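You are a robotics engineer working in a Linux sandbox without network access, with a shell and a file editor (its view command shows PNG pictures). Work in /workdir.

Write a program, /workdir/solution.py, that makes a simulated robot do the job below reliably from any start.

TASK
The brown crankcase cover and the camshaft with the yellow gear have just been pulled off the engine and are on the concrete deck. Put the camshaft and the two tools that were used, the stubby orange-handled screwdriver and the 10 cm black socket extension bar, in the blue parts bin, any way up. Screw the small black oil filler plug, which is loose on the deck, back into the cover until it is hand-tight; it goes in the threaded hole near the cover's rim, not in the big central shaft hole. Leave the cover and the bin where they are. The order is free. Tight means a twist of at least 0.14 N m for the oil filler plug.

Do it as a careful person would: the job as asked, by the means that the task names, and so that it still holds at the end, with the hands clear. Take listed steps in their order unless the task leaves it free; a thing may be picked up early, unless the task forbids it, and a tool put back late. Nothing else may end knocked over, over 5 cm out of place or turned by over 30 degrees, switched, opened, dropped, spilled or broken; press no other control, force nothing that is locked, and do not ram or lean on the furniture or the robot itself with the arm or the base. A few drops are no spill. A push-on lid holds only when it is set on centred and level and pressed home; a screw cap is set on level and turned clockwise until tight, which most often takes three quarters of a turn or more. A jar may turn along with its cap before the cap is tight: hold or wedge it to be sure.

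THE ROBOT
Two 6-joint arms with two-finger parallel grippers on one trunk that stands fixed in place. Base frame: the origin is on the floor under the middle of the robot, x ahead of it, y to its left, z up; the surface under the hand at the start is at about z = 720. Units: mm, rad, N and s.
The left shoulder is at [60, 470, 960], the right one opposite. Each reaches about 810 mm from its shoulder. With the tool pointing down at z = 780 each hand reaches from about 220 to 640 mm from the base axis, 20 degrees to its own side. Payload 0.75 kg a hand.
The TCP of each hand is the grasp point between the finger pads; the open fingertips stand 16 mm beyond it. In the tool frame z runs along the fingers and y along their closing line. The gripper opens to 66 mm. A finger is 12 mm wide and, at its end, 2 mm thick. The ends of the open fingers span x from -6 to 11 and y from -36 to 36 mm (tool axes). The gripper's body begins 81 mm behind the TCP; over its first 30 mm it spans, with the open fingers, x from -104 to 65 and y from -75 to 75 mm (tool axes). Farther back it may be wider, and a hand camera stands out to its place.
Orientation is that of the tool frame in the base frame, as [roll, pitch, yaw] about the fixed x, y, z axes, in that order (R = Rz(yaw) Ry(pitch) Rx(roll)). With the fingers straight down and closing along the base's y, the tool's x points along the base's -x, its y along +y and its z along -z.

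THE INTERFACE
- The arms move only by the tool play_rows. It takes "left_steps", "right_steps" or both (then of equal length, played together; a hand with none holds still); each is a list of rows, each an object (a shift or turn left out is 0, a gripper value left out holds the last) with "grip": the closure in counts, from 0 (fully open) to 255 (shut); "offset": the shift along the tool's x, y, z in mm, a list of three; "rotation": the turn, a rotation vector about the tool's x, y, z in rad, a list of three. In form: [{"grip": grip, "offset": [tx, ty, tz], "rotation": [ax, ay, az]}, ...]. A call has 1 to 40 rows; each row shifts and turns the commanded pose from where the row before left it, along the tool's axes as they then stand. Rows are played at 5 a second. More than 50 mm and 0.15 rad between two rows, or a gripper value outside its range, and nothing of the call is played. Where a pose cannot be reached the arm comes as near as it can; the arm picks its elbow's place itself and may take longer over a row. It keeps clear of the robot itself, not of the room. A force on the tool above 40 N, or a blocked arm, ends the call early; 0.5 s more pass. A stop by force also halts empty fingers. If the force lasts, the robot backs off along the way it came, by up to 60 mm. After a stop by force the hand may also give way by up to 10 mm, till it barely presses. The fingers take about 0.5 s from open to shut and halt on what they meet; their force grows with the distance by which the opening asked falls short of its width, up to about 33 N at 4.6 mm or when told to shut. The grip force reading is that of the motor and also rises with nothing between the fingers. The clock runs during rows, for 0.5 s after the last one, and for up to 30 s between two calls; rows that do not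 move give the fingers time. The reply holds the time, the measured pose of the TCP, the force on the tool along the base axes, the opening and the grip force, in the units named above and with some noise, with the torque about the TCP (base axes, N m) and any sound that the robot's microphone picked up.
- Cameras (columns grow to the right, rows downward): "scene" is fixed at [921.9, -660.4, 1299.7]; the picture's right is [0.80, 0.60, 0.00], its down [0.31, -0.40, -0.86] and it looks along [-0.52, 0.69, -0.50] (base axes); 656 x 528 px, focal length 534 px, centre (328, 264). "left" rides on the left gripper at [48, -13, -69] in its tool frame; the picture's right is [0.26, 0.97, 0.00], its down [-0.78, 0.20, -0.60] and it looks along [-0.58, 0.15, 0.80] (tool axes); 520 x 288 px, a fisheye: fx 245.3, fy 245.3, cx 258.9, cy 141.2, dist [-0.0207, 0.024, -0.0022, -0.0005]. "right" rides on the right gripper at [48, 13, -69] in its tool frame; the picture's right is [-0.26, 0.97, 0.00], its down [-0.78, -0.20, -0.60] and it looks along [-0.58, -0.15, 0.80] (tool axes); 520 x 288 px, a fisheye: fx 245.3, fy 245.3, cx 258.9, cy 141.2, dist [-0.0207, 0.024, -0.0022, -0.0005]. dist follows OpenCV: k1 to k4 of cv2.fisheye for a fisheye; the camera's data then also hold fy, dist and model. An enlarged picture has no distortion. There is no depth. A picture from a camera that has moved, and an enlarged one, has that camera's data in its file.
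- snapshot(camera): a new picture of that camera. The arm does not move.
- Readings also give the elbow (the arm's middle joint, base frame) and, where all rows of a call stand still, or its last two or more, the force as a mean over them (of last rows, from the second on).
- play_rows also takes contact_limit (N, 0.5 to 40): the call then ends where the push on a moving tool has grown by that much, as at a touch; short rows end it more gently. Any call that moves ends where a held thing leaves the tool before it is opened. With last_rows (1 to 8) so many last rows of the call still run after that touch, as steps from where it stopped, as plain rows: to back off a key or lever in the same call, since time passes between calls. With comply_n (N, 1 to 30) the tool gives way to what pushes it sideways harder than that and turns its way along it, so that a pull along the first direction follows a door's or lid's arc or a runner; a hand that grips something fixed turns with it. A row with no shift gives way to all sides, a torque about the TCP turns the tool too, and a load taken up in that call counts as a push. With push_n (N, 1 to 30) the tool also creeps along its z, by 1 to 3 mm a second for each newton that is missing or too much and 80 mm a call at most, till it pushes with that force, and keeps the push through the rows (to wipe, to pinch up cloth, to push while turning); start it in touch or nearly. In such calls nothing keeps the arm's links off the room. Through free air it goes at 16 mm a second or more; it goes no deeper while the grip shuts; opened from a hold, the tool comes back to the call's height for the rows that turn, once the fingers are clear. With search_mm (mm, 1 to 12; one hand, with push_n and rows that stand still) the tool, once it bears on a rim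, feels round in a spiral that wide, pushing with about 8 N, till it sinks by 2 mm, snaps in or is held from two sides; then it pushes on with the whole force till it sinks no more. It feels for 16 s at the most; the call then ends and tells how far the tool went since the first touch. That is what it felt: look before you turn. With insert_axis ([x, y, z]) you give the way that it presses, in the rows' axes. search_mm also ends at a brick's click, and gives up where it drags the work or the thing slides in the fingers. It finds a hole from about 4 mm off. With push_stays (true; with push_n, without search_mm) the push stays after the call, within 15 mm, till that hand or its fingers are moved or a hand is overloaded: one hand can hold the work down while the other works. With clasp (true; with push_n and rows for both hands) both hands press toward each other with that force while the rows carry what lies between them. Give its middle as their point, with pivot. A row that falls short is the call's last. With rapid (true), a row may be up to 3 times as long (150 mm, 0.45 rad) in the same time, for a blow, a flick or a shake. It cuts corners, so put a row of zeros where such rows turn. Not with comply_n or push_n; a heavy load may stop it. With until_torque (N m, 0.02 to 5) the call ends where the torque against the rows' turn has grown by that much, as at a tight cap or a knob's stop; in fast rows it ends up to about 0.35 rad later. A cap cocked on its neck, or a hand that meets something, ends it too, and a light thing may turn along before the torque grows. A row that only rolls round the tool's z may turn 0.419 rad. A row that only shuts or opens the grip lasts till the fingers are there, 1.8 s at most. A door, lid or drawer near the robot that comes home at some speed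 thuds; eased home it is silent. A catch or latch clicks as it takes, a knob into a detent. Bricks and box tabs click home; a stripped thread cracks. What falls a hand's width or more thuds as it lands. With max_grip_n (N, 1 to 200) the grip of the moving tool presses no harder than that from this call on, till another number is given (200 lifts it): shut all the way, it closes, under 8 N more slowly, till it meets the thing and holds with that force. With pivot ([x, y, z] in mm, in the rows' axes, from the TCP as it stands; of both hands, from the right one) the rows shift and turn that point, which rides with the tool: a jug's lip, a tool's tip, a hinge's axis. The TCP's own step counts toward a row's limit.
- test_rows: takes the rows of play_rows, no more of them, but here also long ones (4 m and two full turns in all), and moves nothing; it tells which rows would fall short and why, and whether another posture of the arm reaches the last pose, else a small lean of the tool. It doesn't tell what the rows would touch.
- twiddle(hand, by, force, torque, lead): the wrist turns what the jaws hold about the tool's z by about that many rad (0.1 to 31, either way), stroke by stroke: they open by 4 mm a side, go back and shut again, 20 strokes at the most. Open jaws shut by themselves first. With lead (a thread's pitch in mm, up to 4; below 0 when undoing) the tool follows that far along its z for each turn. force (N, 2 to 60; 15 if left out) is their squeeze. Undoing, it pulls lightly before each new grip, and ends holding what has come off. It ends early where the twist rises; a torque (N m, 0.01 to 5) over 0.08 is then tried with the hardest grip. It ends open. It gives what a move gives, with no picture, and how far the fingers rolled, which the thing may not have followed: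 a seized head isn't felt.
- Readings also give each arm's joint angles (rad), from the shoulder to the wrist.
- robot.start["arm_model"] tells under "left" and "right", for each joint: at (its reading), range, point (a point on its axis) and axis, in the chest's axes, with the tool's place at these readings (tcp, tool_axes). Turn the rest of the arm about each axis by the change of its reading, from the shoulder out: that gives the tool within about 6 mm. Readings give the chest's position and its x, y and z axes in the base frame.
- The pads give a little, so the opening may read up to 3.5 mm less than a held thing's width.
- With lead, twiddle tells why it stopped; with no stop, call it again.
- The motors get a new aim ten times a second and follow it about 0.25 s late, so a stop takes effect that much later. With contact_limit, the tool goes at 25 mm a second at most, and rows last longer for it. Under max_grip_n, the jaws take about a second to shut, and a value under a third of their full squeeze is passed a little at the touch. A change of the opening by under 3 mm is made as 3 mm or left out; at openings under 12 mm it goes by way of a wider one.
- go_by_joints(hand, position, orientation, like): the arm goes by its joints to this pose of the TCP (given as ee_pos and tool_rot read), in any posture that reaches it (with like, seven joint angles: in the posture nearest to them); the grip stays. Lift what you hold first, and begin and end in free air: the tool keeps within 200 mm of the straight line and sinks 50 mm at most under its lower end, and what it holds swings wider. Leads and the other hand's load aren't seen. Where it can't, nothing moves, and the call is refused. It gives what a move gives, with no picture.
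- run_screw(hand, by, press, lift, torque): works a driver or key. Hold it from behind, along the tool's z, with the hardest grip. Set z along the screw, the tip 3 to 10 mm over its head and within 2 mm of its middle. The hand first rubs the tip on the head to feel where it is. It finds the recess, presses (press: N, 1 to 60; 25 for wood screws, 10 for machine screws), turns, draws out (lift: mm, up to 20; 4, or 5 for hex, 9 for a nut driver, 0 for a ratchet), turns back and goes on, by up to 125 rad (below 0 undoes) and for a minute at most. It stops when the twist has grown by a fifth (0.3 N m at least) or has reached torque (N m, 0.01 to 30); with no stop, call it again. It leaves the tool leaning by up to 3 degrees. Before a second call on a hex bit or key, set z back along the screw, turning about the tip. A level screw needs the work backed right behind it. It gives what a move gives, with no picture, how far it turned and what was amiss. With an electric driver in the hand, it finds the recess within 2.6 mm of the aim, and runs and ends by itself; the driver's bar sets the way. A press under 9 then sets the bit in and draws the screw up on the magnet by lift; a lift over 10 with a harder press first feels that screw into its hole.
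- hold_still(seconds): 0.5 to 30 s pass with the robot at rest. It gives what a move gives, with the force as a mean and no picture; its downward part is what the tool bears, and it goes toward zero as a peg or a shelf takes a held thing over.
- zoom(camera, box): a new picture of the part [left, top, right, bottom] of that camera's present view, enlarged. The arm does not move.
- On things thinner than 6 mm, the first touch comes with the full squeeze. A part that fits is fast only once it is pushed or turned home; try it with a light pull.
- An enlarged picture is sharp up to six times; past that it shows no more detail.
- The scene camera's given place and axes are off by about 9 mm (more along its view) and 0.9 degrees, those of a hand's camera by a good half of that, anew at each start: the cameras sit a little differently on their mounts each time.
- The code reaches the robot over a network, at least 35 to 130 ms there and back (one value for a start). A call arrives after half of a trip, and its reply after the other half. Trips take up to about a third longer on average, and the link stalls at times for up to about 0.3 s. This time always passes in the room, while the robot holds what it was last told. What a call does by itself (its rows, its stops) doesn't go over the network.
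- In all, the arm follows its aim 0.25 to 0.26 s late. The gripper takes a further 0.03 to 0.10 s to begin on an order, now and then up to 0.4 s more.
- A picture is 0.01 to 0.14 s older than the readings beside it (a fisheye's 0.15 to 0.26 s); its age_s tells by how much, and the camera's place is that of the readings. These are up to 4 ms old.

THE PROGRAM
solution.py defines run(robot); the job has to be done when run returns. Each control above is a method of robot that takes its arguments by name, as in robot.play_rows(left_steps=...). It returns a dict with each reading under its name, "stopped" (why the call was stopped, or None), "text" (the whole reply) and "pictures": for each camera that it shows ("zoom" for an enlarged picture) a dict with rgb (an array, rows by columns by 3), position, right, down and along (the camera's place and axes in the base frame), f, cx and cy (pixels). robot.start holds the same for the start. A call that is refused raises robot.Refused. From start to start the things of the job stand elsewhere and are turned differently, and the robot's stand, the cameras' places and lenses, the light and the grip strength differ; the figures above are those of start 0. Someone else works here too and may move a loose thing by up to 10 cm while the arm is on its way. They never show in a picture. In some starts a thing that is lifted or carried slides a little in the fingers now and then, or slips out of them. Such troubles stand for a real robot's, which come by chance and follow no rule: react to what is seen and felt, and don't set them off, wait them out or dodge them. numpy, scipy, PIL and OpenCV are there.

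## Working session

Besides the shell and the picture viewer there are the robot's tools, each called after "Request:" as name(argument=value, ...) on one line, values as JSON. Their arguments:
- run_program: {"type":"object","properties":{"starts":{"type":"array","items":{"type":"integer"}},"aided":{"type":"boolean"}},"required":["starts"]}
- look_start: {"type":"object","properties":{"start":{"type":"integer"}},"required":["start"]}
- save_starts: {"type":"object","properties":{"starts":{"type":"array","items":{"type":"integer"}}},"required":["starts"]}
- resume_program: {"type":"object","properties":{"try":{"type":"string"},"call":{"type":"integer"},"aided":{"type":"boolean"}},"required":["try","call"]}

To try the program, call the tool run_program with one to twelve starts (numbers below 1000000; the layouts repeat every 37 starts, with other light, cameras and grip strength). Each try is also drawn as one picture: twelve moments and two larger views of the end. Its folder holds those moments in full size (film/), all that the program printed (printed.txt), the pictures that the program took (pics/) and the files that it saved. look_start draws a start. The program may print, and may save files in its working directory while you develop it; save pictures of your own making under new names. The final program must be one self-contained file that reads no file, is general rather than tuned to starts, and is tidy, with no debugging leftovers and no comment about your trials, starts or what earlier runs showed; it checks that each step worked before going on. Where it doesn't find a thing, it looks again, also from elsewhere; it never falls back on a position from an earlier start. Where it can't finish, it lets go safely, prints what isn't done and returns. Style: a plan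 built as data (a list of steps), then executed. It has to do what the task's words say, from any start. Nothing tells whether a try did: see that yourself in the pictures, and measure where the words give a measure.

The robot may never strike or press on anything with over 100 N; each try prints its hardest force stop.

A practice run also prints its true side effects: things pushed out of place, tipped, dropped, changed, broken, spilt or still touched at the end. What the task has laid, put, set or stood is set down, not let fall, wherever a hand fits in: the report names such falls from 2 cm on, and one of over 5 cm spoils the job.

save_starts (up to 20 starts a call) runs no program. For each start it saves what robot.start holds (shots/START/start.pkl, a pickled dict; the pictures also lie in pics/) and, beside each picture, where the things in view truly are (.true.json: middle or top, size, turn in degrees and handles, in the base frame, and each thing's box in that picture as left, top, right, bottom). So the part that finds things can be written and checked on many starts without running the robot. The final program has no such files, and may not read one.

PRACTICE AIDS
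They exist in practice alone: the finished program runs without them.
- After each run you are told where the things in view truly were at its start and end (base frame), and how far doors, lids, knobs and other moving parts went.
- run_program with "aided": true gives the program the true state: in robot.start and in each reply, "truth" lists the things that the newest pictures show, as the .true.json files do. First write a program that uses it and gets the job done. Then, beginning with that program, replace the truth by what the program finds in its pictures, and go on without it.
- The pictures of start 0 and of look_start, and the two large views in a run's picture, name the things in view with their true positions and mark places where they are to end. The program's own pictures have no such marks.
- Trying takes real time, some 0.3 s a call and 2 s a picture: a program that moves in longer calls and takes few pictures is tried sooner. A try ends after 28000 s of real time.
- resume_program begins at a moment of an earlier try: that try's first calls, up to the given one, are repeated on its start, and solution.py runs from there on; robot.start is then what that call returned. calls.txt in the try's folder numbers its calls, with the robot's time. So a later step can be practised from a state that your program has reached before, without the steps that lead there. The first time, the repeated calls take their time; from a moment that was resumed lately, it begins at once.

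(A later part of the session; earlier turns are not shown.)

Request:
run_program(starts=[14,29,20,17,8,16], aided=true)

```text
start 14: the program ran to its end; ended at 484 s after 276 calls; force stops 0; side effects: none; picture: runs/026_start14/film.png
truly, at the start (base frame, mm): camshaft middle [351.0, 253.0, 793.0], turned -14.0 degrees; parts bin top [646.0, 289.0, 724.0], turned 159.0 degrees; stubby screwdriver middle [370.0, 441.0, 734.0], turned 55.0 degrees; parts bin middle [646.0, 289.0, 782.0], turned 159.0 degrees; extension bar middle [340.0, 40.0, 729.0], turned -109.0 degrees; crankcase cover middle [567.0, -49.0, 748.0], turned 161.0 degrees; oil filler plug middle [650.0, -240.0, 738.0], turned 0.0 degrees
truly, at the end (base frame, mm): camshaft middle [629.0, 258.0, 797.0], turned 28.0 degrees; parts bin top [646.0, 289.0, 724.0], turned 159.0 degrees; stubby screwdriver middle [670.0, 335.0, 737.0], turned 155.0 degrees; parts bin middle [646.0, 289.0, 782.0], turned 159.0 degrees; extension bar middle [653.0, 311.0, 733.0], turned 103.0 degrees; crankcase cover middle [572.0, -46.0, 748.0], turned 162.0 degrees; plaster flake middle [454.0, 659.0, 721.0], turned -40.0 degrees
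Done: survey the deck.
Done: put the extension bar in the bin.
Done: put the screwdriver in the bin.
Done: put the camshaft in the bin.
Done: set the filler plug in its hole.
Trouble (screw the filler plug tight): the right arm cannot get at the plug.
Trouble (screw the filler plug tight): the right arm cannot get at the plug.
Trouble (screw the filler plug tight): the right arm cannot get at the plug.
Trouble (screw the filler plug tight): the right arm cannot get at the plug.
Trouble (screw the filler plug tight): the right arm cannot get at the plug.
Done: move the hands clear.
NOT done: screw the filler plug tight.

start 29: the program ran to its end; ended at 507 s after 273 calls; force stops 0; side effects: none; picture: runs/026_start29/film.png
truly, at the start (base frame, mm): camshaft middle [383.0, 387.0, 793.0], turned -120.0 degrees; parts bin top [609.0, 348.0, 724.0], turned -69.0 degrees; stubby screwdriver middle [279.0, 522.0, 734.0], turned 129.0 degrees; parts bin middle [609.0, 348.0, 782.0], turned -69.0 degrees; extension bar middle [267.0, 118.0, 729.0], turned 168.0 degrees; crankcase cover middle [548.0, 29.0, 748.0], turned 153.0 degrees; cover bolt middle [760.0, -456.0, 916.0], turned 73.0 degrees; cover bolt middle [762.0, -500.0, 916.0], turned -69.0 degrees; cover bolt middle [761.0, -410.0, 916.0], turned 85.0 degrees; cover bolt middle [758.0, -477.0, 916.0], turned 100.0 degrees; cover bolt middle [759.0, -433.0, 916.0], turned 93.0 degrees; cover bolt middle [762.0, -519.0, 916.0], turned 103.0 degrees; oil filler plug middle [550.0, -190.0, 738.0], turned 0.0 degrees
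truly, at the end (base frame, mm): camshaft middle [648.0, 371.0, 797.0], turned 150.0 degrees; parts bin top [609.0, 348.0, 724.0], turned -69.0 degrees; stubby screwdriver middle [612.0, 345.0, 737.0], turned 109.0 degrees; parts bin middle [609.0, 348.0, 782.0], turned -69.0 degrees; extension bar middle [572.0, 330.0, 733.0], turned 67.0 degrees; crankcase cover middle [555.0, 31.0, 748.0], turned 152.0 degrees; plaster flake middle [354.0, 709.0, 721.0], turned -40.0 degrees
Done: survey the deck.
Done: put the extension bar in the bin.
Done: put the screwdriver in the bin.
Done: put the camshaft in the bin.
Done: set the filler plug in its hole.
Trouble (screw the filler plug tight): the left arm cannot get at the plug.
Trouble (screw the filler plug tight): the left arm cannot get at the plug.
Trouble (screw the filler plug tight): the left arm cannot get at the plug.
Trouble (screw the filler plug tight): the left arm cannot get at the plug.
Trouble (screw the filler plug tight): the left arm cannot get at the plug.
Done: move the hands clear.
NOT done: screw the filler plug tight.

start 20: the program ran to its end; ended at 484 s after 267 calls; force stops 0; side effects: none; picture: runs/026_start20/film.png
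truly, at the start (base frame, mm): camshaft middle [382.0, 289.0, 793.0], turned 53.0 degrees; parts bin top [566.0, 241.0, 724.0], turned -172.0 degrees; stubby screwdriver middle [235.0, 337.0, 734.0], turned 72.0 degrees; parts bin middle [566.0, 241.0, 782.0], turned -172.0 degrees; extension bar middle [240.0, 187.0, 729.0], turned -148.0 degrees; crankcase cover middle [548.0, -70.0, 748.0], turned -160.0 degrees; oil filler plug middle [550.0, -240.0, 738.0], turned 0.0 degrees
truly, at the end (base frame, mm): camshaft middle [563.0, 214.0, 797.0], turned 37.0 degrees; parts bin top [566.0, 241.0, 724.0], turned -172.0 degrees; stubby screwdriver middle [571.0, 273.0, 737.0], turned 29.0 degrees; parts bin middle [566.0, 241.0, 782.0], turned -172.0 degrees; extension bar middle [563.0, 299.0, 733.0], turned 164.0 degrees; crankcase cover middle [547.0, -69.0, 748.0], turned -160.0 degrees; plaster flake middle [354.0, 659.0, 721.0], turned -40.0 degrees
Done: survey the deck.
Done: put the extension bar in the bin.
Done: put the screwdriver in the bin.
Done: put the camshaft in the bin.
Done: set the filler plug in its hole.
Trouble (screw the filler plug tight): the right arm cannot get at the plug.
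Trouble (screw the filler plug tight): the right arm cannot get at the plug.
Trouble (screw the filler plug tight): the right arm cannot get at the plug.
Trouble (screw the filler plug tight): the right arm cannot get at the plug.
Trouble (screw the filler plug tight): the right arm cannot get at the plug.
Done: move the hands clear.
NOT done: screw the filler plug tight.

start 17: the program ran to its end; ended at 786 s after 397 calls; force stops 0; side effects: extension bar was let fall 3 cm into its place; picture: runs/026_start17/film.png
truly, at the start (base frame, mm): camshaft middle [375.0, 28.0, 793.0], turned 18.0 degrees; parts bin top [660.0, -133.0, 724.0], turned 12.0 degrees; stubby screwdriver middle [474.0, 150.0, 734.0], turned 27.0 degrees; parts bin middle [660.0, -133.0, 782.0], turned 12.0 degrees; extension bar middle [283.0, -76.0, 729.0], turned -47.0 degrees; crankcase cover middle [339.0, -337.0, 748.0], turned -8.0 degrees; oil filler plug middle [255.0, -523.0, 738.0], turned -45.0 degrees
truly, at the end (base frame, mm): camshaft middle [645.0, -122.0, 797.0], turned -41.0 degrees; parts bin top [660.0, -133.0, 724.0], turned 12.0 degrees; stubby screwdriver middle [679.0, -224.0, 737.0], turned -173.0 degrees; parts bin middle [660.0, -133.0, 782.0], turned 12.0 degrees; extension bar middle [685.0, -154.0, 733.0], turned -32.0 degrees; crankcase cover middle [337.0, -340.0, 748.0], turned -8.0 degrees; oil filler plug middle [254.0, -370.0, 782.0], turned 47.0 degrees; cover bolt middle [248.0, -829.0, 916.0], turned 40.0 degrees
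Done: survey the deck.
Done: put the extension bar in the bin.
Done: put the screwdriver in the bin.
Done: put the camshaft in the bin.
Done: set the filler plug in its hole.
The plug stands fast against 0.38 N m.
Done: screw the filler plug tight.
Done: move the hands clear.
The job is done.

start 8: the program ran to its end; ended at 690 s after 362 calls; force stops 0; side effects: extension bar was let fall 4 cm into its place; picture: runs/026_start8/film.png
truly, at the start (base frame, mm): camshaft middle [314.0, 187.0, 793.0], turned 81.0 degrees; parts bin top [691.0, 178.0, 724.0], turned 74.0 degrees; stubby screwdriver middle [493.0, 424.0, 734.0], turned 92.0 degrees; parts bin middle [691.0, 178.0, 782.0], turned 74.0 degrees; extension bar middle [375.0, 69.0, 729.0], turned -89.0 degrees; crankcase cover middle [391.0, -129.0, 748.0], turned 20.0 degrees
truly, at the end (base frame, mm): camshaft middle [673.0, 166.0, 797.0], turned 82.0 degrees; parts bin top [691.0, 178.0, 724.0], turned 74.0 degrees; stubby screwdriver middle [664.0, 196.0, 737.0], turned 173.0 degrees; parts bin middle [691.0, 178.0, 782.0], turned 74.0 degrees; extension bar middle [711.0, 136.0, 733.0], turned -36.0 degrees; crankcase cover middle [386.0, -133.0, 748.0], turned 17.0 degrees; oil filler plug middle [324.0, -195.0, 782.0], turned -122.0 degrees; plaster flake middle [404.0, 609.0, 721.0], turned -40.0 degrees
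Done: survey the deck.
Done: put the extension bar in the bin.
Done: put the screwdriver in the bin.
Done: put the camshaft in the bin.
Done: set the filler plug in its hole.
solution.py:1513: RuntimeWarning: invalid value encountered in arccos
  trace("engaged", arm.pose([0, 0, 12]) - tool([0, 0, 12]), "lean", np.degrees(np.arccos(-tool.R[2, 2])).round(), "skew", round(tool.R[2, 1], 2))
The plug stands fast against 0.53 N m.
Done: screw the filler plug tight.
Done: move the hands clear.
The job is done.

start 16: the program ran to its end; ended at 617 s after 355 calls; force stops 0; side effects: none; picture: runs/026_start16/film.png
truly, at the start (base frame, mm): camshaft middle [340.0, 259.0, 793.0], turned -56.0 degrees; parts bin top [686.0, 297.0, 724.0], turned -83.0 degrees; stubby screwdriver middle [439.0, 300.0, 734.0], turned -99.0 degrees; parts bin middle [686.0, 297.0, 782.0], turned -83.0 degrees; extension bar middle [289.0, 134.0, 729.0], turned -73.0 degrees; crankcase cover middle [552.0, 7.0, 748.0], turned -148.0 degrees; oil filler plug middle [600.0, -240.0, 738.0], turned 0.0 degrees
truly, at the end (base frame, mm): camshaft middle [604.0, 297.0, 797.0], turned -131.0 degrees; parts bin top [686.0, 297.0, 724.0], turned -83.0 degrees; stubby screwdriver middle [687.0, 300.0, 737.0], turned 96.0 degrees; parts bin middle [686.0, 297.0, 782.0], turned -83.0 degrees; extension bar middle [638.0, 286.0, 733.0], turned 56.0 degrees; crankcase cover middle [551.0, 9.0, 748.0], turned -151.0 degrees; plaster flake middle [404.0, 659.0, 721.0], turned -40.0 degrees
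Done: survey the deck.
Done: put the extension bar in the bin.
Done: put the screwdriver in the bin.
Done: put the camshaft in the bin.
Done: set the filler plug in its hole.
The plug stands fast against 0.44 N m.
Done: screw the filler plug tight.
Done: move the hands clear.
The job is done.
```

```bash
cd /workdir; for s in 14 29 20; do echo == $s; sed -n '/STEP put the camshaft/,$p' runs/026_start$s/log.txt | cut -c1-175 | head -48; done
```

```text
== 14
[125 230s] STEP put the camshaft in the bin None
[129 237s] FORCE left 29 [-22.2, 18.3, 0.7] q2 0.78 insert_plug>sight>views_of>travel
[135 250s] confirm cover 0.98 [ 1.9 -1.4 -0.3]
[140 267s] confirm plug 1.0 [ 1.1 -0.9 -0.2]
[143 271s] at grasp right [0.1 0.  0.2] lean 46.0
[147 275s] held plug 0.93 slid 1.2 w 5.8 [23.5 -0.3 28. ]
[150 282s] held plug 0.95 slid 0.6 w 5.8 [23.3 -0.3 27.6]
[151 282s] confirm cover 0.8 [ 0.7 -0.5  0.1]
[156 288s]   stage -1 [ 1.8 -0.8  0.1] [-5.3, -3.1, 5.2]
[157 290s]   stage -4 [ 0.5 -0.7 -4.1] [-15.6, -18.1, 5.6]
[158 293s]   stage -10 [-0.   0.5 -8.5] [-12.6, -7.7, -1.2]
[158 293s] entry 90.0 [-0.   0.5 -8.5] lean 47.0 | cra 566,-50,748 y161 t0 | oil 653,-36,786 y35 t0 
[162 297s] FORCE right 34 [28.2, 18.6, -6.0] q2 0.80 insert_plug>let_go>follow
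[163 301s] FORCE right 28 [22.7, 15.4, -6.5] q2 0.99 insert_plug>sight_plug>views_of>travel
[169 312s] FORCE right 28 [-24.4, -14.6, 1.6] q2 0.93 insert_plug>sight_plug>views_of>travel
[171 313s] plug 0.93 yaw 36.0 [-0.5  0.7  2.5] | cra 566,-50,748 y161 t0 | oil 653,-36,786 y35 t0 
[171 313s] STEP set the filler plug in its hole None
[174 319s] FORCE right 32 [-25.3, -18.7, 4.0] q2 0.81 screw_plug>spin_plug>engage>follow
[177 322s] FORCE right 33 [-26.3, -18.6, 4.8] q2 0.80 screw_plug>spin_plug>engage>settle
[179 324s] engaged [ 0.3  0.3 -1. ] lean 46.0 skew -0.1
[182 327s]   spin -2.6 tw 0.28 w 9.6 14.2 [0.4 0.5 0.8] | cra 566,-49,748 y161 t0 | oil 653,-36,786 y15 t0 
[183 329s]   spin -2.2 tw 0.19 w 12.3 16.8 [1.  0.3 1.3] | cra 566,-49,748 y161 t0 | oil 653,-36,786 y-5 t0 
[184 330s]   spin -1.8 tw 0.08 w 13.3 18.3 [ 1.6 -0.5  1.5] | cra 567,-49,748 y161 t0 | oil 653,-36,786 y-32 t0 
[185 332s]   spin -1.4 tw 0.24 w 13.3 18.6 [ 1.8 -0.6  1.9] | cra 567,-49,748 y161 t0 | oil 654,-35,785 y-58 t0 
[186 333s]   spin -1.0 tw 0.06 w 13.7 17.5 [ 2.5 -0.5  3.2] | cra 567,-49,748 y161 t0 | oil 654,-35,785 y-76 t0 
[187 334s]   spin -0.6 tw 0.04 w 12.6 15.3 [ 2.6 -0.7  3.6] | cra 567,-49,748 y161 t0 | oil 654,-35,785 y-97 t0 
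[188 336s]   spin -0.2 tw 0.08 w 9.6 12.4 [1.7 0.  3.8] | cra 567,-49,748 y161 t0 | oil 654,-35,785 y-122 t0 
[189 337s]   spin 0.2 tw 0.21 w 7.2 10.9 [1.3 0.6 3.5] | cra 567,-49,748 y161 t0 | oil 654,-35,785 y-147 t0 
[190 339s]   spin 0.6 tw 0.06 w 10.3 14.1 [1.9 0.1 3.2] | cra 567,-49,748 y161 t0 | oil 654,-35,785 y-165 t0 
[191 340s]   spin 0.9 tw 0.23 w 12.4 16.7 [ 2.2 -0.8  3.3] | cra 567,-49,748 y161 t0 | oil 654,-35,785 y176 t0 
[192 342s]   spin 1.3 tw 0.07 w 12.9 18.3 [ 2.6 -1.2  2.5] | cra 567,-49,748 y161 t0 | oil 654,-35,785 y149 t0 
[193 344s]   spin 1.8 tw 0.09 w 11.5 18.6 [ 1.7 -0.9  2.8] | cra 567,-49,748 y161 t0 | oil 654,-35,784 y121 t0 
[194 345s]   spin 2.1 tw 0.02 w 11.5 17.6 [ 1.6 -0.6  3. ] | cra 567,-49,748 y161 t0 | oil 654,-35,784 y104 t0 
[195 347s]   spin 2.5 tw 0.09 w 10.7 15.4 [ 1.7 -0.3  3.7] | cra 567,-49,748 y161 t0 | oil 654,-35,784 y84 t0 
[196 348s]   spin 2.9 tw 0.04 w 8.5 12.5 [1.6 0.5 4.3] | cra 567,-49,748 y161 t0 | oil 654,-35,784 y59 t0 
[198 351s] FORCE right 31 [24.9, 17.7, -6.4] q2 0.97 screw_plug>spin_plug>disengage>follow
[199 354s] FORCE right 29 [22.1, 16.7, -7.3] q2 0.99 pin_plug>disengage>sight_plug>views_of>travel
[207 366s] plug 0.93 yaw 59.0 [1.  1.  0.8] | cra 567,-49,748 y161 t0 | oil 654,-35,784 y60 t0 
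[213 378s] FORCE right 32 [-25.8, -18.0, 4.4] q2 0.79 screw_plug>spin_plug>engage>follow
[214 379s] engaged [ 0.4 -0.4  0.1] lean 46.0 skew -0.37
[217 383s]   spin -0.1 tw 0.06 w 7.3 11.3 [ 0.5 -0.   0.6] | cra 568,-49,748 y161 t0 | oil 655,-35,784 y46 t0 
[218 385s]   spin 0.3 tw 0.13 w 7.9 11.9 [ 0.8 -0.1  0.5] | cra 568,-49,748 y161 t0 | oil 655,-35,784 y27 t0 
[219 386s]   spin 0.7 tw 0.24 w 11.8 15.0 [ 1.3 -0.7  1. ] | cra 568,-49,748 y161 t0 | oil 655,-35,784 y9 t0 
[220 388s]   spin 1.1 tw 0.14 w 13.8 17.3 [ 1.9 -1.8  1. ] | cra 568,-49,748 y161 t0 | oil 655,-35,784 y-12 t0 
[221 389s]   spin 1.5 tw -0.03 w 13.9 18.5 [ 2.2 -2.6  0.6] | cra 568,-49,748 y161 t0 | oil 655,-35,784 y-42 t0 
[222 391s]   spin 1.9 tw 0.1 w 13.0 18.5 [ 1.6 -1.3  0.6] | cra 568,-48,748 y162 t0 | oil 655,-34,783 y-63 t0 
[223 393s]   spin 2.3 tw -0.03 w 12.8 17.1 [ 1.3 -0.8  1.1] | cra 568,-48,748 y162 t0 | oil 655,-34,783 y-81 t0 
[224 394s]   spin 2.6 tw 0.04 w 11.2 14.7 [ 1.2 -0.   2. ] | cra 568,-48,748 y162 t0 | oil 655,-34,783 y-102 t0 
== 29
[124 227s] STEP put the camshaft in the bin None
[128 234s] FORCE left 35 [-27.0, 21.8, 1.4] q2 0.74 insert_plug>sight>views_of>travel
[129 235s] FORCE left 31 [-24.0, 19.2, 0.4] q2 0.73 insert_plug>sight>views_of>rest
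[133 244s] confirm cover 1.0 [ 1.7  6.6 -0.8]
[138 267s] confirm plug 0.98 [ 0.7 -0.8 -0.2]
[141 271s] at grasp right [ 0.   0.1 -0.4] lean 24.0
[145 275s] held plug 1.0 slid 1.8 w 5.8 [14.9 -0.6 33.3]
[148 282s] held plug 1.0 slid 1.0 w 5.8 [14.7 -0.1 34.1]
[150 285s] at place [ 1.9 -0.4 -1.2] spare 16 lean 24.0 foot, middle 0.0 18.0
[161 304s] FORCE right 28 [-18.1, -21.7, -3.1] q2 0.81 t_plug>bring>put_on_deck>find>views_of>travel
[163 305s] recognise plug 0.98 [333.4 117.9 737.7] ground 0.0
[168 324s] confirm plug 0.95 [ 0.1 -2.7 -0.3]
[171 328s] at grasp left [ 0.7  0.4 -0.3] lean 46.0
[175 332s] held plug 0.83 slid 0.5 w 5.8 [21.5 -0.3 29.1]
[178 340s] held plug 1.0 slid 0.6 w 5.8 [21.4  0.1 28.7]
[179 340s] confirm cover 0.8 [-0.4  2.4  0.1]
[182 345s] FORCE left 28 [-24.8, 12.8, 5.0] q2 0.84 insert_plug>enter_hole>settle
[185 348s]   stage -1 [-1.3 -0.4 -2. ] [9.0, -5.1, 3.0]
[186 350s]   stage -4 [-0.3 -0.  -2.9] [-20.4, 9.6, 6.3]
[187 352s]   stage -10 [ 1.6  2.2 -9.1] [-19.2, 16.7, 7.5]
[187 352s] entry 90.0 [ 1.6  2.2 -9.1] lean 47.0 | cra 549,31,748 y154 t0 | oil 637,33,786 y143 t0 
[190 357s] FORCE left 32 [25.2, -17.9, -8.6] q2 0.86 insert_plug>let_go>follow
[198 380s] FORCE left 32 [-29.3, 13.6, 0.4] q2 0.73 insert_plug>sight_plug>views_of>travel
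[199 381s] FORCE left 30 [-26.9, 13.2, 0.7] q2 0.73 insert_plug>sight_plug>views_of>rest
[200 381s] plug 0.97 yaw 144.0 [1.4 2.2 2. ] | cra 549,31,748 y154 t0 | oil 637,33,786 y143 t0 
[200 381s] STEP set the filler plug in its hole None
[202 386s] FORCE left 32 [25.4, -17.7, -6.6] q2 0.94 screw_plug>spin_plug>engage>travel
[203 387s] FORCE left 33 [26.2, -18.6, -6.5] q2 0.95 screw_plug>spin_plug>engage>settle
[204 389s] FORCE left 33 [-26.6, 18.3, 4.4] q2 0.77 screw_plug>spin_plug>engage>follow
[209 394s] engaged [ 0.1 -0.9 -0.6] lean 44.0 skew -0.12
[212 398s]   spin 2.6 tw 0.2 w 9.1 14.2 [-0.  -0.   0.8] | cra 549,31,748 y154 t0 | oil 637,33,786 y119 t0 
[213 399s]   spin 2.2 tw 0.2 w 11.4 16.6 [-0.  -1.2  1.6] | cra 550,31,748 y154 t0 | oil 638,33,786 y99 t0 
[214 401s]   spin 1.8 tw 0.23 w 11.8 18.0 [-0.4 -2.4  2.1] | cra 551,31,748 y153 t0 | oil 639,33,786 y74 t0 
[215 402s]   spin 1.4 tw 0.1 w 11.6 18.2 [-0.3 -2.8  2.5] | cra 552,31,748 y153 t0 | oil 640,32,785 y48 t0 
[216 404s]   spin 1.0 tw 0.23 w 12.0 17.2 [-0.1 -2.9  3. ] | cra 552,31,748 y153 t0 | oil 640,32,785 y31 t0 
[217 405s] MOVED crankcase cover [548.  29. 748.] [553.  31. 748.] t 0 screw_plug>spin_plug
[217 405s]   spin 0.6 tw -0.04 w 11.5 15.0 [-0.1 -2.7  2.7] | cra 553,31,748 y153 t0 | oil 641,31,785 y9 t0 
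[218 407s]   spin 0.2 tw 0.06 w 8.8 12.0 [ 0.4 -1.3  2.6] | cra 553,31,748 y153 t0 | oil 641,31,785 y-18 t0 
[219 408s]   spin -0.2 tw 0.18 w 7.3 11.1 [ 1.1 -0.4  2.2] | cra 553,31,748 y153 t0 | oil 641,31,785 y-41 t0 
[220 410s]   spin -0.6 tw 0.09 w 9.8 14.1 [ 1.  -0.3  2.4] | cra 553,31,748 y153 t0 | oil 641,31,785 y-60 t0 
[221 412s]   spin -1.0 tw 0.16 w 11.9 16.5 [ 0.9 -0.5  2.5] | cra 553,31,748 y153 t0 | oil 641,31,785 y-80 t0 
[222 413s]   spin -1.4 tw 0.11 w 11.8 18.0 [ 1.1 -0.3  2.6] | cra 553,31,748 y153 t0 | oil 641,31,785 y-106 t0 
[223 415s]   spin -1.8 tw -0.05 w 9.7 18.3 [ 2.  -0.3  3.2] | cra 553,31,748 y153 t0 | oil 641,31,784 y-133 t0 
[224 416s]   spin -2.1 tw 0.04 w 9.4 17.3 [ 2.1 -0.2  4. ] | cra 553,31,748 y153 t0 | oil 641,31,784 y-151 t0 
[225 418s]   spin -2.5 tw -0.04 w 9.0 15.2 [ 2.2 -0.6  4.3] | cra 553,31,748 y153 t0 | oil 641,31,784 y-171 t0 
[226 420s]   spin -2.9 tw -0.06 w 7.7 12.2 [ 1.8 -1.1  4.5] | cra 553,31,748 y153 t0 | oil 641,31,784 y164 t0 
[228 423s] FORCE left 32 [25.2, -19.3, -6.6] q2 0.95 screw_plug>spin_plug>disengage>follow
[229 425s] FORCE left 29 [22.2, -17.1, -6.9] q2 1.04 pin_plug>disengage>sight_plug>views_of>travel
== 20
[123 225s] STEP put the camshaft in the bin None
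[127 232s] FORCE left 33 [-25.5, 20.6, 1.3] q2 0.78 insert_plug>sight>views_of>travel
[128 233s] FORCE left 31 [-23.4, 20.6, 0.7] q2 0.77 insert_plug>sight>views_of>rest
[131 244s] FORCE left 29 [-20.7, 20.5, 2.3] q2 0.77 insert_plug>sight>views_of>travel
[133 246s] confirm cover 1.0 [ 2.4  0.4 -0.9]
[138 262s] confirm plug 0.99 [ 1.4 -0.7 -0.1]
[141 266s] at grasp right [ 0.2 -0.1 -0. ] lean 43.0
[145 270s] held plug 0.98 slid 1.3 w 5.9 [22.1 -0.2 28.8]
[146 276s] FORCE right 31 [-24.4, -19.4, 2.8] q2 0.87 insert_plug>bring>carry_over>travel
[147 277s] FORCE right 32 [-24.9, -19.5, 2.6] q2 0.87 ug>bring>carry_over>check_load>feel_load>rest
[148 277s] held plug 0.93 slid 0.7 w 5.9 [22.2 -0.6 28.4]
[149 277s] confirm cover 0.65 [-0.9  2.1  0. ]
[150 279s] FORCE right 31 [-20.8, -21.9, 4.5] q2 0.86 insert_plug>enter_hole>follow
[153 282s] FORCE right 33 [-23.8, -22.3, 4.3] q2 0.85 insert_plug>enter_hole>settle
[155 285s]   stage -1 [ 1.2 -1.7 -1.5] [3.4, 2.9, 6.3]
[156 287s] FORCE right 31 [-19.7, -22.6, 5.9] q2 0.85 insert_plug>enter_hole>follow
[156 287s]   stage -4 [ 0.2  0.  -4. ] [-19.7, -22.6, 5.9]
[157 289s]   stage -10 [ 0.2  0.4 -6.9] [14.9, 11.0, 1.5]
[157 289s] entry 90.0 [ 0.2  0.4 -6.9] lean 44.0 | cra 545,-72,748 y-160 t0 | oil 604,-6,786 y41 t0 
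[161 294s] FORCE right 37 [28.2, 22.7, -7.8] q2 0.87 insert_plug>let_go>follow
[162 298s] FORCE right 30 [-24.3, -17.1, 0.4] q2 0.83 insert_plug>sight_plug>views_of>travel
[163 299s] FORCE right 29 [-23.4, -16.2, 1.8] q2 0.83 insert_plug>sight_plug>views_of>rest
[165 305s] FORCE right 29 [23.1, 17.0, -6.8] q2 1.12 insert_plug>sight_plug>views_of>travel
[166 306s] FORCE right 28 [21.8, 17.1, -5.3] q2 1.13 insert_plug>sight_plug>views_of>rest
[170 315s] plug 0.98 yaw -142.0 [-3.2 -2.4  2.6] | cra 545,-72,748 y-160 t0 | oil 604,-6,786 y41 t0 
[170 315s] STEP set the filler plug in its hole None
[171 318s] FORCE right 30 [-22.6, -20.2, 0.7] q2 0.89 screw_plug>spin_plug>engage>grip
[175 332s] FORCE right 34 [-26.9, -20.8, 3.7] q2 0.77 screw_plug>spin_plug>engage>follow
[177 334s] engaged [ 0.2  0.6 -0.6] lean 38.0 skew -0.12
[180 338s]   spin -2.6 tw 0.34 w 9.7 14.0 [ 0.2 -0.2  0.3] | cra 545,-72,748 y-160 t0 | oil 604,-6,786 y11 t0 
[181 339s]   spin -2.2 tw 0.05 w 12.5 16.1 [ 0.9 -0.8  0.6] | cra 545,-72,748 y-160 t0 | oil 604,-6,786 y-9 t0 
[182 340s]   spin -1.8 tw 0.26 w 13.3 17.3 [ 1.6 -1.7  0.6] | cra 546,-71,748 y-160 t0 | oil 604,-6,786 y-34 t0 
[183 342s]   spin -1.4 tw 0.16 w 13.9 17.3 [ 1.5 -1.9  1. ] | cra 546,-71,748 y-160 t0 | oil 605,-5,785 y-57 t0 
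[184 344s]   spin -1.0 tw 0.26 w 13.9 16.3 [ 1.5 -1.9  1. ] | cra 546,-70,748 y-160 t0 | oil 605,-5,785 y-76 t0 
[185 345s]   spin -0.6 tw 0.0 w 11.6 14.2 [ 0.8 -0.9  0.8] | cra 547,-69,748 y-160 t0 | oil 606,-4,785 y-98 t0 
[186 347s]   spin -0.2 tw 0.01 w 8.2 11.6 [ 0.4 -0.1  0.1] | cra 547,-69,748 y-160 t0 | oil 606,-4,785 y-124 t0 
[187 348s]   spin 0.2 tw 0.25 w 7.4 11.2 [-0.2  0.4  0.3] | cra 547,-69,748 y-160 t0 | oil 606,-4,785 y-146 t0 
[188 350s]   spin 0.6 tw 0.27 w 10.8 13.9 [-1.1  1.2  0. ] | cra 546,-69,748 y-160 t0 | oil 606,-4,785 y-172 t0 
[189 351s]   spin 0.9 tw 0.27 w 13.5 16.0 [-1.1  1.1 -0.2] | cra 546,-69,748 y-160 t0 | oil 605,-4,785 y170 t0 
[190 353s]   spin 1.3 tw 0.08 w 13.7 17.2 [-1.5  1.4  1.3] | cra 546,-69,748 y-160 t0 | oil 605,-4,785 y147 t0 
[191 355s]   spin 1.7 tw 0.08 w 12.7 17.4 [-1.3  2.8  1.2] | cra 546,-69,748 y-160 t0 | oil 605,-4,784 y123 t0 
[192 356s]   spin 2.1 tw 0.16 w 11.8 16.4 [-0.7  3.6  2.6] | cra 546,-69,748 y-160 t0 | oil 605,-4,784 y104 t0 
[193 357s]   spin 2.5 tw -0.02 w 9.9 14.5 [0.7 3.4 3.6] | cra 546,-69,748 y-160 t0 | oil 605,-4,784 y81 t0 
[194 359s]   spin 2.9 tw 0.07 w 7.4 11.8 [1.  2.3 4.2] | cra 546,-69,748 y-160 t0 | oil 605,-4,784 y55 t0 
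[196 362s] FORCE right 35 [26.3, 21.8, -6.7] q2 0.91 screw_plug>spin_plug>disengage>follow
[205 376s] plug 0.97 yaw 52.0 [0.7 1.7 0.9] | cra 546,-70,748 y-160 t0 | oil 605,-5,784 y53 t0 
[207 382s] FORCE right 31 [-24.3, -18.2, 3.7] q2 0.95 screw_plug>spin_plug>engage>travel
[208 384s] engaged [-0.8  0.2 -0.8] lean 40.0 skew -0.18
```

```bash
cd /workdir && for s in 14 29 20; do echo == $s; sed -n '/STEP put the camshaft/,$p' runs/026_start$s/log.txt | tail -n +49 | grep -v FORCE | cut -c1-150 | head -32; done
```

```text
== 14
[235 413s] plug 0.94 yaw 74.0 [0.8 0.5 0. ] | cra 568,-48,748 y162 t0 | oil 655,-34,783 y-105 t0 
[240 423s] engaged [ 0.1 -0.1  1.1] lean 46.0 skew -0.53
[243 427s]   spin -0.4 tw 0.02 w 9.8 13.7 [ 1.3 -0.   1.6] | cra 569,-48,748 y162 t0 | oil 655,-34,783 y-121 t0 
[244 428s]   spin 0.0 tw 0.09 w 6.3 10.5 [ 1.9 -0.6  1.5] | cra 569,-48,748 y162 t0 | oil 655,-34,783 y-140 t0 
[245 429s]   spin 0.4 tw 0.17 w 7.8 12.7 [ 2.4 -1.5  1.8] | cra 569,-48,748 y162 t0 | oil 655,-34,783 y-158 t0 
[246 431s]   spin 0.8 tw 0.22 w 10.7 15.7 [ 3.7 -2.6  1.8] | cra 569,-48,748 y162 t0 | oil 656,-34,783 y-175 t0 
[247 433s]   spin 1.2 tw 0.03 w 11.7 17.6 [ 3.5 -3.8  1.4] | cra 569,-48,748 y162 t0 | oil 656,-34,783 y162 t0 
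[248 435s] MOVED oil filler plug [653. -36. 786.] [656. -33. 783.] t 0 screw_plug>spin_plug
[248 435s]   spin 1.6 tw 0.0 w 9.9 18.5 [ 3.6 -3.7  1.5] | cra 569,-47,748 y162 t0 | oil 656,-33,783 y131 t0 
[249 436s]   spin 1.9 tw 0.17 w 8.7 18.2 [ 3.9 -2.3  2.3] | cra 571,-46,748 y162 t0 | oil 658,-31,782 y116 t0 
[250 439s] STOPPED stopped in row 4 (right hand): the held thing left the tool screw_plug>spin_plug
[250 439s] MOVED crankcase cover [567. -49. 748.] [572. -46. 748.] t 0 screw_plug>spin_plug
[250 439s]   spin 2.3 tw -0.08 w 0.0 16.5 [-1.3  6.7  6.9] | cra 572,-46,748 y162 t0 | oil 658,-30,782 y93 t0 
[262 457s] plug 0.95 yaw 93.0 [ 3.   3.8 -1.1] | cra 572,-46,748 y162 t0 | oil 658,-30,782 y93 t0 
[262 457s] TROUBLE the right arm cannot get at the plug
[267 465s] TROUBLE the right arm cannot get at the plug
[269 469s] TROUBLE the right arm cannot get at the plug
[271 472s] TROUBLE the right arm cannot get at the plug
[273 475s] TROUBLE the right arm cannot get at the plug
[275 478s] STEP screw the filler plug tight None
[276 484s] STEP move the hands clear None
== 29
[237 439s] plug 0.96 yaw -18.0 [ 3.7 -2.  -0.2] | cra 553,31,748 y153 t0 | oil 641,31,784 y164 t0 
[241 450s] engaged [ 0.6 -0.3 -0.9] lean 46.0 skew -0.31
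[244 454s]   spin 0.0 tw 0.06 w 6.1 10.5 [-0.7 -1.6  0.1] | cra 553,31,748 y153 t0 | oil 641,31,784 y147 t0 
[245 456s]   spin -0.3 tw 0.1 w 8.2 12.6 [-1.8 -2.9  0.2] | cra 553,31,748 y153 t0 | oil 641,31,784 y131 t0 
[246 457s]   spin -0.7 tw 0.12 w 10.7 15.6 [-2.9 -4.7  0.2] | cra 553,31,748 y152 t0 | oil 641,31,784 y113 t0 
[247 459s] MOVED oil filler plug [637.  33. 786.] [642.  31. 784.] t 0 screw_plug>spin_plug
[247 459s]   spin -1.1 tw 0.06 w 12.0 17.7 [-4.7 -6.3 -0.7] | cra 554,31,748 y152 t0 | oil 642,31,784 y90 t0 
[248 460s]   spin -1.5 tw 0.22 w 11.9 18.6 [-6.3 -6.  -2. ] | cra 555,31,748 y152 t0 | oil 643,31,784 y60 t0 
[259 478s] plug 0.92 yaw 60.0 [ 1.8 -0.6 -0.7] | cra 555,31,748 y152 t0 | oil 643,31,784 y60 t0 
[259 478s] TROUBLE the left arm cannot get at the plug
[264 488s] TROUBLE the left arm cannot get at the plug
[266 492s] TROUBLE the left arm cannot get at the plug
[268 495s] TROUBLE the left arm cannot get at the plug
[270 498s] TROUBLE the left arm cannot get at the plug
[272 501s] STEP screw the filler plug tight None
[273 507s] STEP move the hands clear None
== 20
[211 388s]   spin 0.1 tw 0.12 w 6.7 10.7 [ 0.2 -0.4 -0. ] | cra 546,-70,748 y-160 t0 | oil 605,-5,784 y36 t0 
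[212 390s]   spin 0.5 tw 0.32 w 10.3 13.5 [ 0.3 -0.6 -0.1] | cra 546,-70,748 y-160 t0 | oil 605,-5,784 y12 t0 
[213 391s]   spin 0.9 tw 0.08 w 13.1 15.9 [ 1.1 -1.4 -0.3] | cra 546,-70,748 y-160 t0 | oil 605,-5,784 y-6 t0 
[214 393s]   spin 1.3 tw 0.27 w 14.4 17.3 [ 1.2 -2.5 -0.5] | cra 546,-70,748 y-160 t0 | oil 605,-5,784 y-28 t0 
[215 394s]   spin 1.7 tw 0.15 w 13.9 17.7 [ 1.3 -2.5 -1. ] | cra 546,-70,748 y-160 t0 | oil 605,-4,783 y-55 t0 
[216 395s]   spin 2.1 tw 0.15 w 13.5 16.8 [ 0.7 -2.3 -0.6] | cra 546,-70,748 y-160 t0 | oil 605,-4,783 y-74 t0 
[217 397s]   spin 2.4 tw 0.04 w 12.0 14.9 [ 0.4 -1.2 -0.1] | cra 546,-70,748 y-160 t0 | oil 605,-4,783 y-95 t0 
[218 398s]   spin 2.8 tw -0.07 w 8.7 12.3 [-0.1 -1.  -0. ] | cra 546,-70,748 y-160 t0 | oil 605,-4,783 y-119 t0 
[229 416s] plug 0.96 yaw 59.0 [-0.1  0.2  0.5] | cra 546,-70,748 y-160 t0 | oil 605,-4,783 y-120 t0 
[232 423s] engaged [0.5 0.1 0.9] lean 40.0 skew -0.27
[235 428s]   spin -0.1 tw 0.04 w 6.1 10.4 [ 0.5 -0.8 -0.1] | cra 546,-70,748 y-160 t0 | oil 606,-4,783 y-136 t0 
[236 430s]   spin 0.3 tw 0.34 w 8.7 12.4 [ 0.4 -1.  -0.2] | cra 546,-70,748 y-160 t0 | oil 606,-4,783 y-157 t0 
[237 431s]   spin 0.7 tw 0.21 w 12.2 15.1 [ 1.  -1.8 -0.2] | cra 546,-70,748 y-160 t0 | oil 606,-4,783 y-177 t0 
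[238 433s]   spin 1.1 tw 0.2 w 14.1 16.9 [ 1.7 -2.7 -0.5] | cra 546,-70,748 y-160 t0 | oil 606,-4,783 y162 t0 
[239 434s]   spin 1.5 tw 0.03 w 14.1 17.7 [ 1.4 -3.5 -0.8] | cra 546,-70,748 y-160 t0 | oil 606,-4,783 y135 t0 
[240 436s]   spin 1.9 tw 0.15 w 13.5 17.3 [ 1.1 -3.5 -0.7] | cra 547,-69,748 y-160 t0 | oil 606,-4,782 y115 t0 
[241 438s]   spin 2.3 tw 0.14 w 12.7 15.8 [ 0.8 -2.8 -0.6] | cra 547,-69,748 y-160 t0 | oil 606,-4,782 y95 t0 
[242 440s]   spin 2.7 tw -0.09 w 10.3 13.4 [ 0.1 -2.  -0.5] | cra 547,-69,748 y-160 t0 | oil 606,-4,782 y71 t0 
[253 457s] plug 0.94 yaw 69.0 [ 1.3  0.3 -1.4] | cra 547,-69,748 y-160 t0 | oil 606,-4,782 y71 t0 
[253 457s] TROUBLE the right arm cannot get at the plug
[258 465s] TROUBLE the right arm cannot get at the plug
[260 469s] TROUBLE the right arm cannot get at the plug
[262 472s] TROUBLE the right arm cannot get at the plug
[264 475s] TROUBLE the right arm cannot get at the plug
[266 478s] STEP screw the filler plug tight None
[267 484s] STEP move the hands clear None
```

```bash
cd /workdir && for s in 17 8 16; do echo == $s; sed -n '/STEP set the filler/,$p' runs/026_start$s/log.txt | grep -v FORCE | awk '/  spin/{b=a;a=$0;next}{if(a){print b;print a;a="";b=""};print}' | cut -c1-190 | head -32; done; grep -h "TIGHT\|TROUBLE\|STOPPED\|MOVED" runs/026_start*/log.txt | cut -c1-150 | grep -v "cannot get at"| head -20
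```

```text
== 17
[214 450s] STEP set the filler plug in its hole None
[222 466s] engaged [-0.1  0.   0.5] lean 14.0 skew 0.19
[235 485s]   spin 2.3 tw 0.02 w 7.1 12.4 [0.1 0.9 0.5] | cra 340,-338,748 y-8 t0 | oil 257,-368,787 y63 t8 
[236 487s]   spin 2.7 tw -0.02 w 6.7 11.8 [0.2 0.5 0.5] | cra 340,-338,748 y-8 t0 | oil 257,-368,787 y40 t8 
[247 510s] plug 0.89 yaw 39.0 [-0.5 -0.5  3. ] | cra 340,-338,748 y-8 t0 | oil 257,-368,786 y40 t0 
[253 521s] engaged [-0.1 -0.1  0.7] lean 14.0 skew 0.15
[262 534s]   spin 2.3 tw 0.13 w 8.2 12.6 [-0.2 -0.6  0.2] | cra 340,-338,748 y-7 t0 | oil 257,-368,785 y-115 t0 
[263 536s]   spin 2.7 tw 0.11 w 7.6 11.9 [-0.4 -0.6  0.3] | cra 340,-338,748 y-7 t0 | oil 257,-368,785 y-138 t0 
[274 560s] plug 0.88 yaw 41.0 [ 0.3 -0.4  2. ] | cra 340,-338,748 y-7 t0 | oil 257,-368,785 y-138 t0 
[278 568s] engaged [-0.5  0.4  0. ] lean 16.0 skew 0.18
[287 581s]   spin 2.3 tw 0.08 w 8.6 13.1 [ 1.5  0.7 -0.1] | cra 340,-339,748 y-7 t0 | oil 258,-370,784 y67 t0 
[288 582s]   spin 2.6 tw 0.07 w 8.0 12.3 [ 1.8  0.5 -0.1] | cra 340,-339,748 y-7 t0 | oil 258,-370,784 y45 t0 
[299 606s] plug 0.87 yaw 44.0 [ 0.4 -1.1  0.8] | cra 340,-339,748 y-7 t0 | oil 258,-370,784 y45 t0 
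[306 618s] engaged [ 0.2 -0.5  0.2] lean 14.0 skew 0.17
[311 626s]   spin 0.7 tw 0.04 w 6.9 11.1 [ 0.  -0.3 -0.1] | cra 341,-339,748 y-7 t0 | oil 259,-370,784 y-21 t0 
[312 628s]   spin 1.1 tw 0.04 w 8.0 12.0 [-0.1 -0.3 -0.1] | cra 341,-339,748 y-7 t0 | oil 259,-370,784 y-44 t0 
[313 629s] MOVED oil filler plug [ 257. -367.  787.] [ 259. -370.  783.] t 0 screw_plug>spin_plug
[315 632s]   spin 2.2 tw 0.04 w 8.6 12.7 [-0.3 -0.6  0.1] | cra 341,-339,748 y-7 t0 | oil 259,-370,783 y-111 t0 
[316 634s]   spin 2.6 tw 0.05 w 8.2 12.1 [-0.6 -0.6  0.1] | cra 341,-339,748 y-7 t0 | oil 259,-370,783 y-133 t0 
[327 657s] plug 0.86 yaw 46.0 [ 0.9 -0.8  0.2] | cra 341,-339,748 y-7 t0 | oil 259,-370,783 y-133 t0 
[332 667s] engaged [-0.3  0.1 -0.3] lean 14.0 skew 0.18
[341 680s]   spin 2.2 tw 0.15 w 8.4 12.8 [-1.9 -0.8  0.4] | cra 341,-339,748 y-7 t0 | oil 258,-370,782 y72 t0 
[342 682s]   spin 2.6 tw 0.18 w 8.0 12.2 [-2.2 -0.6  0.5] | cra 341,-339,748 y-7 t0 | oil 258,-370,782 y52 t0 
[353 705s]   askew 0.85 0.88 1.0
[353 705s] plug 0.85 yaw 50.0 [-0.4 -0.1 -1.1] | cra 341,-339,748 y-7 t0 | oil 258,-370,782 y52 t0 
[360 720s] MOVED oil filler plug [ 259. -370.  783.] [ 254. -370.  782.] t 0 screw_plug>spin_plug>engage>settle
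[362 722s] engaged [-2.  -0.4 -0.8] lean 52.0 skew 0.7

[365 726s]   spin -0.6 tw 0.19 w 16.6 16.5 [-3.2  1.9  2.9] | cra 336,-340,748 y-8 t0 | oil 254,-370,782 y51 t0 
[376 748s] plug 0.85 yaw 50.0 [-4.5  1.  -1.1] | cra 336,-340,748 y-8 t0 | oil 254,-370,782 y51 t0 
[379 754s] engaged [-0.3 -0.3  0.1] lean 9.0 skew 0.0
[383 759s]   tighten 3.0 [ 0.   0.1 -2.2] T 0.3 M [0.08, -0.38, 0.34] w 5.9 | cra 337,-340,748 y-8 t0 | oil 254,-370,782 y49 t0 
== 8
[204 423s] STEP set the filler plug in its hole None
[212 436s] engaged [-1.2 -0.   0.3] lean nan skew -0.0
[221 448s]   spin 2.2 tw 0.14 w 6.5 10.0 [-1.5 -0.2 -0.8] | cra 389,-131,748 y20 t0 | oil 330,-197,785 y100 t0 
[222 450s]   spin 2.6 tw 0.12 w 6.5 10.0 [-1.3 -0.2 -1. ] | cra 389,-132,748 y20 t0 | oil 330,-197,785 y78 t0 
[233 469s] plug 0.89 yaw 77.0 [-3.1 -1.4  2.1] | cra 389,-132,748 y20 t0 | oil 330,-197,785 y78 t0 
[237 478s] engaged [ 0.4  0.1 -1.2] lean nan skew -0.0
[246 490s]   spin 2.2 tw 0.07 w 6.5 10.0 [-0.3 -0.2 -0.7] | cra 389,-133,748 y20 t0 | oil 330,-198,784 y-79 t0 
[247 492s]   spin 2.6 tw 0.1 w 6.5 10.0 [-0.4 -0.2 -0.8] | cra 389,-133,748 y20 t0 | oil 330,-198,784 y-101 t0 
[258 512s] plug 0.86 yaw 79.0 [-0.4 -1.1  1.1] | cra 389,-133,748 y20 t0 | oil 330,-198,784 y-101 t0 
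[265 523s] engaged [-0.3 -0.   0.1] lean nan skew -0.0
[267 526s] MOVED oil filler plug [ 333. -195.  786.] [ 329. -198.  784.] t 0 screw_plug>spin_plug>engage>grip
[275 537s]   spin 2.5 tw 0.08 w 6.8 10.0 [-0.8  0.7 -0.6] | cra 388,-133,748 y20 t0 | oil 328,-198,783 y80 t0 
[276 539s]   spin 2.9 tw 0.1 w 6.8 10.0 [-0.9  0.6 -0.6] | cra 388,-133,748 y20 t0 | oil 328,-198,783 y58 t0 
[287 559s] plug 0.91 yaw 58.0 [-1.8  0.1  0. ] | cra 388,-133,748 y20 t0 | oil 328,-198,783 y58 t0 
[296 572s] engaged [-0.8  0.2  0.8] lean nan skew -0.0
[298 576s] MOVED crankcase cover [ 391. -129.  748.] [ 387. -133.  748.] t 0 screw_plug>spin_plug>engage>grip
[305 586s]   spin 2.5 tw 0.2 w 6.5 10.1 [-1.   0.8 -0.3] | cra 386,-134,748 y19 t0 | oil 326,-198,782 y-97 t0 
[306 588s]   spin 2.9 tw 0.27 w 7.8 10.1 [-1.   0.8 -0.3] | cra 386,-134,748 y19 t0 | oil 326,-198,782 y-111 t0 
[317 608s] plug 0.86 yaw 68.0 [-2.5 -0.3 -0.7] | cra 386,-134,748 y19 t0 | oil 326,-198,782 y-111 t0 
[325 622s] engaged [-0.7 -0.   0.9] lean 12.0 skew 0.19
[327 625s] MOVED oil filler plug [ 329. -198.  784.] [ 324. -198.  782.] t 0 screw_plug>spin_plug>engage>grip
[328 626s]   spin -0.2 tw 0.39 w 10.3 11.8 [0.1 0.  0.1] | cra 385,-134,748 y19 t0 | oil 324,-198,782 y-121 t0 
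[329 628s]   spin 0.2 tw 0.39 w 15.1 10.9 [-2.3  0.5  0.6] | cra 386,-133,748 y17 t0 | oil 324,-195,782 y-122 t0 
[340 646s] plug 0.92 yaw 58.0 [-1.5  2.9 -0.9] | cra 386,-133,748 y17 t0 | oil 324,-195,782 y-122 t0 
[344 655s] engaged [-0.5 -0.1  0.9] lean 6.0 skew 0.0
[348 659s]   tighten 3.0 [-0.2 -0.3 -1.5] T 0.29 M [-0.03, 0.18, 0.3] w 5.9 | cra 386,-133,748 y17 t0 | oil 324,-195,782 y-122 t0 
[350 662s]   tighten 6.0 [-0.3 -0.5 -3.7] T 0.53 M [-0.39, 0.4, 0.54] w 6.5 | cra 386,-133,748 y17 t0 | oil 324,-195,782 y-122 t0 
[351 664s] TEXT right hand out of reach, approached as far as the arm can: row 1 (row 1: the arm can't take that pose from this posture; short by 0.0 mm and 0.052 rad)
[361 680s] plug 0.9 yaw 58.0 [-0.3  0.4 -1.1] | cra 386,-133,748 y17 t0 | oil 324,-195,782 y-122 t0 
[361 680s] STEP screw the filler plug tight None
[362 690s] STEP move the hands clear None
== 16
[216 401s] STEP set the filler plug in its hole None
[228 424s] engaged [-0.8  1.3 -1.8] lean 24.0 skew -0.08
[244 448s]   spin -2.5 tw 0.08 w 9.1 12.7 [-1.1  0.1 -0.2] | cra 550,6,748 y-148 t0 | oil 593,82,784 y2 t0 
[245 449s]   spin -2.9 tw 0.06 w 7.4 11.1 [-0.9  0.6 -0.3] | cra 550,6,748 y-148 t0 | oil 593,83,784 y-20 t0 
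[256 465s] plug 0.96 yaw 158.0 [-0.8  0.8  0.6] | cra 550,6,748 y-148 t0 | oil 593,83,784 y-20 t0 
[260 472s] engaged [-0.2  0.4 -1.2] lean 24.0 skew -0.11
[269 485s]   spin -2.4 tw -0.02 w 9.3 13.0 [-1.5  0.2 -1.2] | cra 550,6,748 y-148 t0 | oil 593,83,783 y-174 t0 
[270 487s]   spin -2.8 tw 0.1 w 7.8 11.4 [-1.4  0.9 -1.2] | cra 549,6,748 y-147 t0 | oil 593,83,783 y164 t0 
[281 502s] plug 0.96 yaw 162.0 [-0.3  0.5 -0.5] | cra 549,6,748 y-147 t0 | oil 593,83,783 y164 t0 
[289 514s] engaged [-0.5 -0.3 -0.1] lean 24.0 skew -0.14
[298 527s]   spin -2.4 tw -0.02 w 9.7 13.3 [-0.7 -0.2 -1.5] | cra 550,6,748 y-148 t0 | oil 594,83,782 y10 t0 
[299 529s]   spin -2.8 tw 0.18 w 8.2 11.7 [-0.3  0.2 -1.5] | cra 550,6,748 y-148 t0 | oil 594,83,782 y-11 t0 
[310 544s] plug 0.95 yaw 167.0 [ 1.3 -0.4 -1.5] | cra 550,6,748 y-148 t0 | oil 594,83,782 y-11 t0 
[316 554s] engaged [ 0.5  0.5 -0.4] lean 24.0 skew -0.17
[319 558s]   spin 0.1 tw 0.27 w 6.8 10.4 [-0.4 -0.9 -0.1] | cra 550,6,748 y-148 t0 | oil 594,83,782 y-28 t0 
[320 560s]   spin -0.3 tw 0.25 w 10.4 11.5 [-0.9 -0.8 -0.3] | cra 550,8,748 y-149 t0 | oil 595,83,782 y-36 t0 
[321 561s] MOVED oil filler plug [594.  82. 786.] [598.  83. 782.] t 0 screw_plug>spin_plug

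[321 561s]   spin -0.7 tw 0.51 w 18.2 13.0 [-1.4 -0.3 -1.4] | cra 550,8,748 y-150 t0 | oil 598,83,782 y-37 t0 
[332 578s] plug 0.95 yaw 142.0 [ 3.3  0.1 -1.6] | cra 550,8,748 y-150 t0 | oil 598,83,782 y-37 t0 
[337 588s] engaged [ 0.3  0.5 -0.1] lean 33.0 skew 0.0
[341 592s]   tighten 3.0 [-0.3  0.5 -2.3] T 0.19 M [-0.13, -0.29, 0.25] w 5.9 | cra 551,9,748 y-151 t0 | oil 599,83,782 y-38 t0 
[343 595s]   tighten 6.0 [-0.9  0.5 -4.6] T 0.44 M [-0.03, -0.07, 0.46] w 6.3 | cra 551,9,748 y-151 t0 | oil 599,83,782 y-38 t0 
[354 610s] plug 0.96 yaw 141.0 [ 1.5  0.  -1.3] | cra 551,9,748 y-151 t0 | oil 599,83,782 y-38 t0 
[354 610s] STEP screw the filler plug tight None
[355 617s] STEP move the hands clear None
[63 107s] MOVED extension bar [654. 312. 751.] [654. 312. 733.] t 0 put_in_bin>set_down>let_go>grip
[89 164s] MOVED stubby screwdriver [659. 332. 754.] [670. 335. 737.] t 23 put_in_bin>set_down>let_go>grip
[248 435s] MOVED oil filler plug [653. -36. 786.] [656. -33. 783.] t 0 screw_plug>spin_plug
[250 439s] STOPPED stopped in row 4 (right hand): the held thing left the tool screw_plug>spin_plug
[250 439s] MOVED crankcase cover [567. -49. 748.] [572. -46. 748.] t 0 screw_plug>spin_plug
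[63 105s] MOVED extension bar [634. 286. 746.] [637. 286. 733.] t 0 put_in_bin>set_down>let_go>grip
[89 163s] MOVED stubby screwdriver [653. 295. 755.] [687. 300. 737.] t 116 put_in_bin>set_down>let_go>grip
[321 561s] MOVED oil filler plug [594.  82. 786.] [598.  83. 782.] t 0 screw_plug>spin_plug
[66 113s] MOVED extension bar [ 670. -155.  775.] [ 685. -153.  733.] t 10 put_in_bin>set_down>let_go>grip
[94 206s] MOVED stubby screwdriver [ 334. -131.  737.] [ 336. -137.  733.] t 23 in_bin>bring>put_on_deck>set_down>let_go>grip
[96 208s] TIGHT [-1.5 -1.5 -1.5] 0 1 _bin>bring>put_on_deck>set_down>let_go>follow
[126 294s] MOVED stubby screwdriver [ 663. -192.  769.] [ 679. -224.  737.] t 157 put_in_bin>set_down>let_go>grip
[313 629s] MOVED oil filler plug [ 257. -367.  787.] [ 259. -370.  783.] t 0 screw_plug>spin_plug
[360 720s] MOVED oil filler plug [ 259. -370.  783.] [ 254. -370.  782.] t 0 screw_plug>spin_plug>engage>settle
[62 101s] MOVED extension bar [561. 299. 742.] [563. 299. 733.] t 0 put_in_bin>set_down>let_go>grip
[87 159s] MOVED stubby screwdriver [564. 275. 755.] [571. 273. 737.] t 23 put_in_bin>set_down>let_go>grip
[62 100s] MOVED extension bar [572. 333. 746.] [575. 333. 733.] t 0 put_in_bin>set_down>let_go>grip
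[87 155s] MOVED stubby screwdriver [597. 345. 752.] [612. 345. 737.] t 67 put_in_bin>set_down>let_go>grip
[217 405s] MOVED crankcase cover [548.  29. 748.] [553.  31. 748.] t 0 screw_plug>spin_plug
[247 459s] MOVED oil filler plug [637.  33. 786.] [642.  31. 784.] t 0 screw_plug>spin_plug
```

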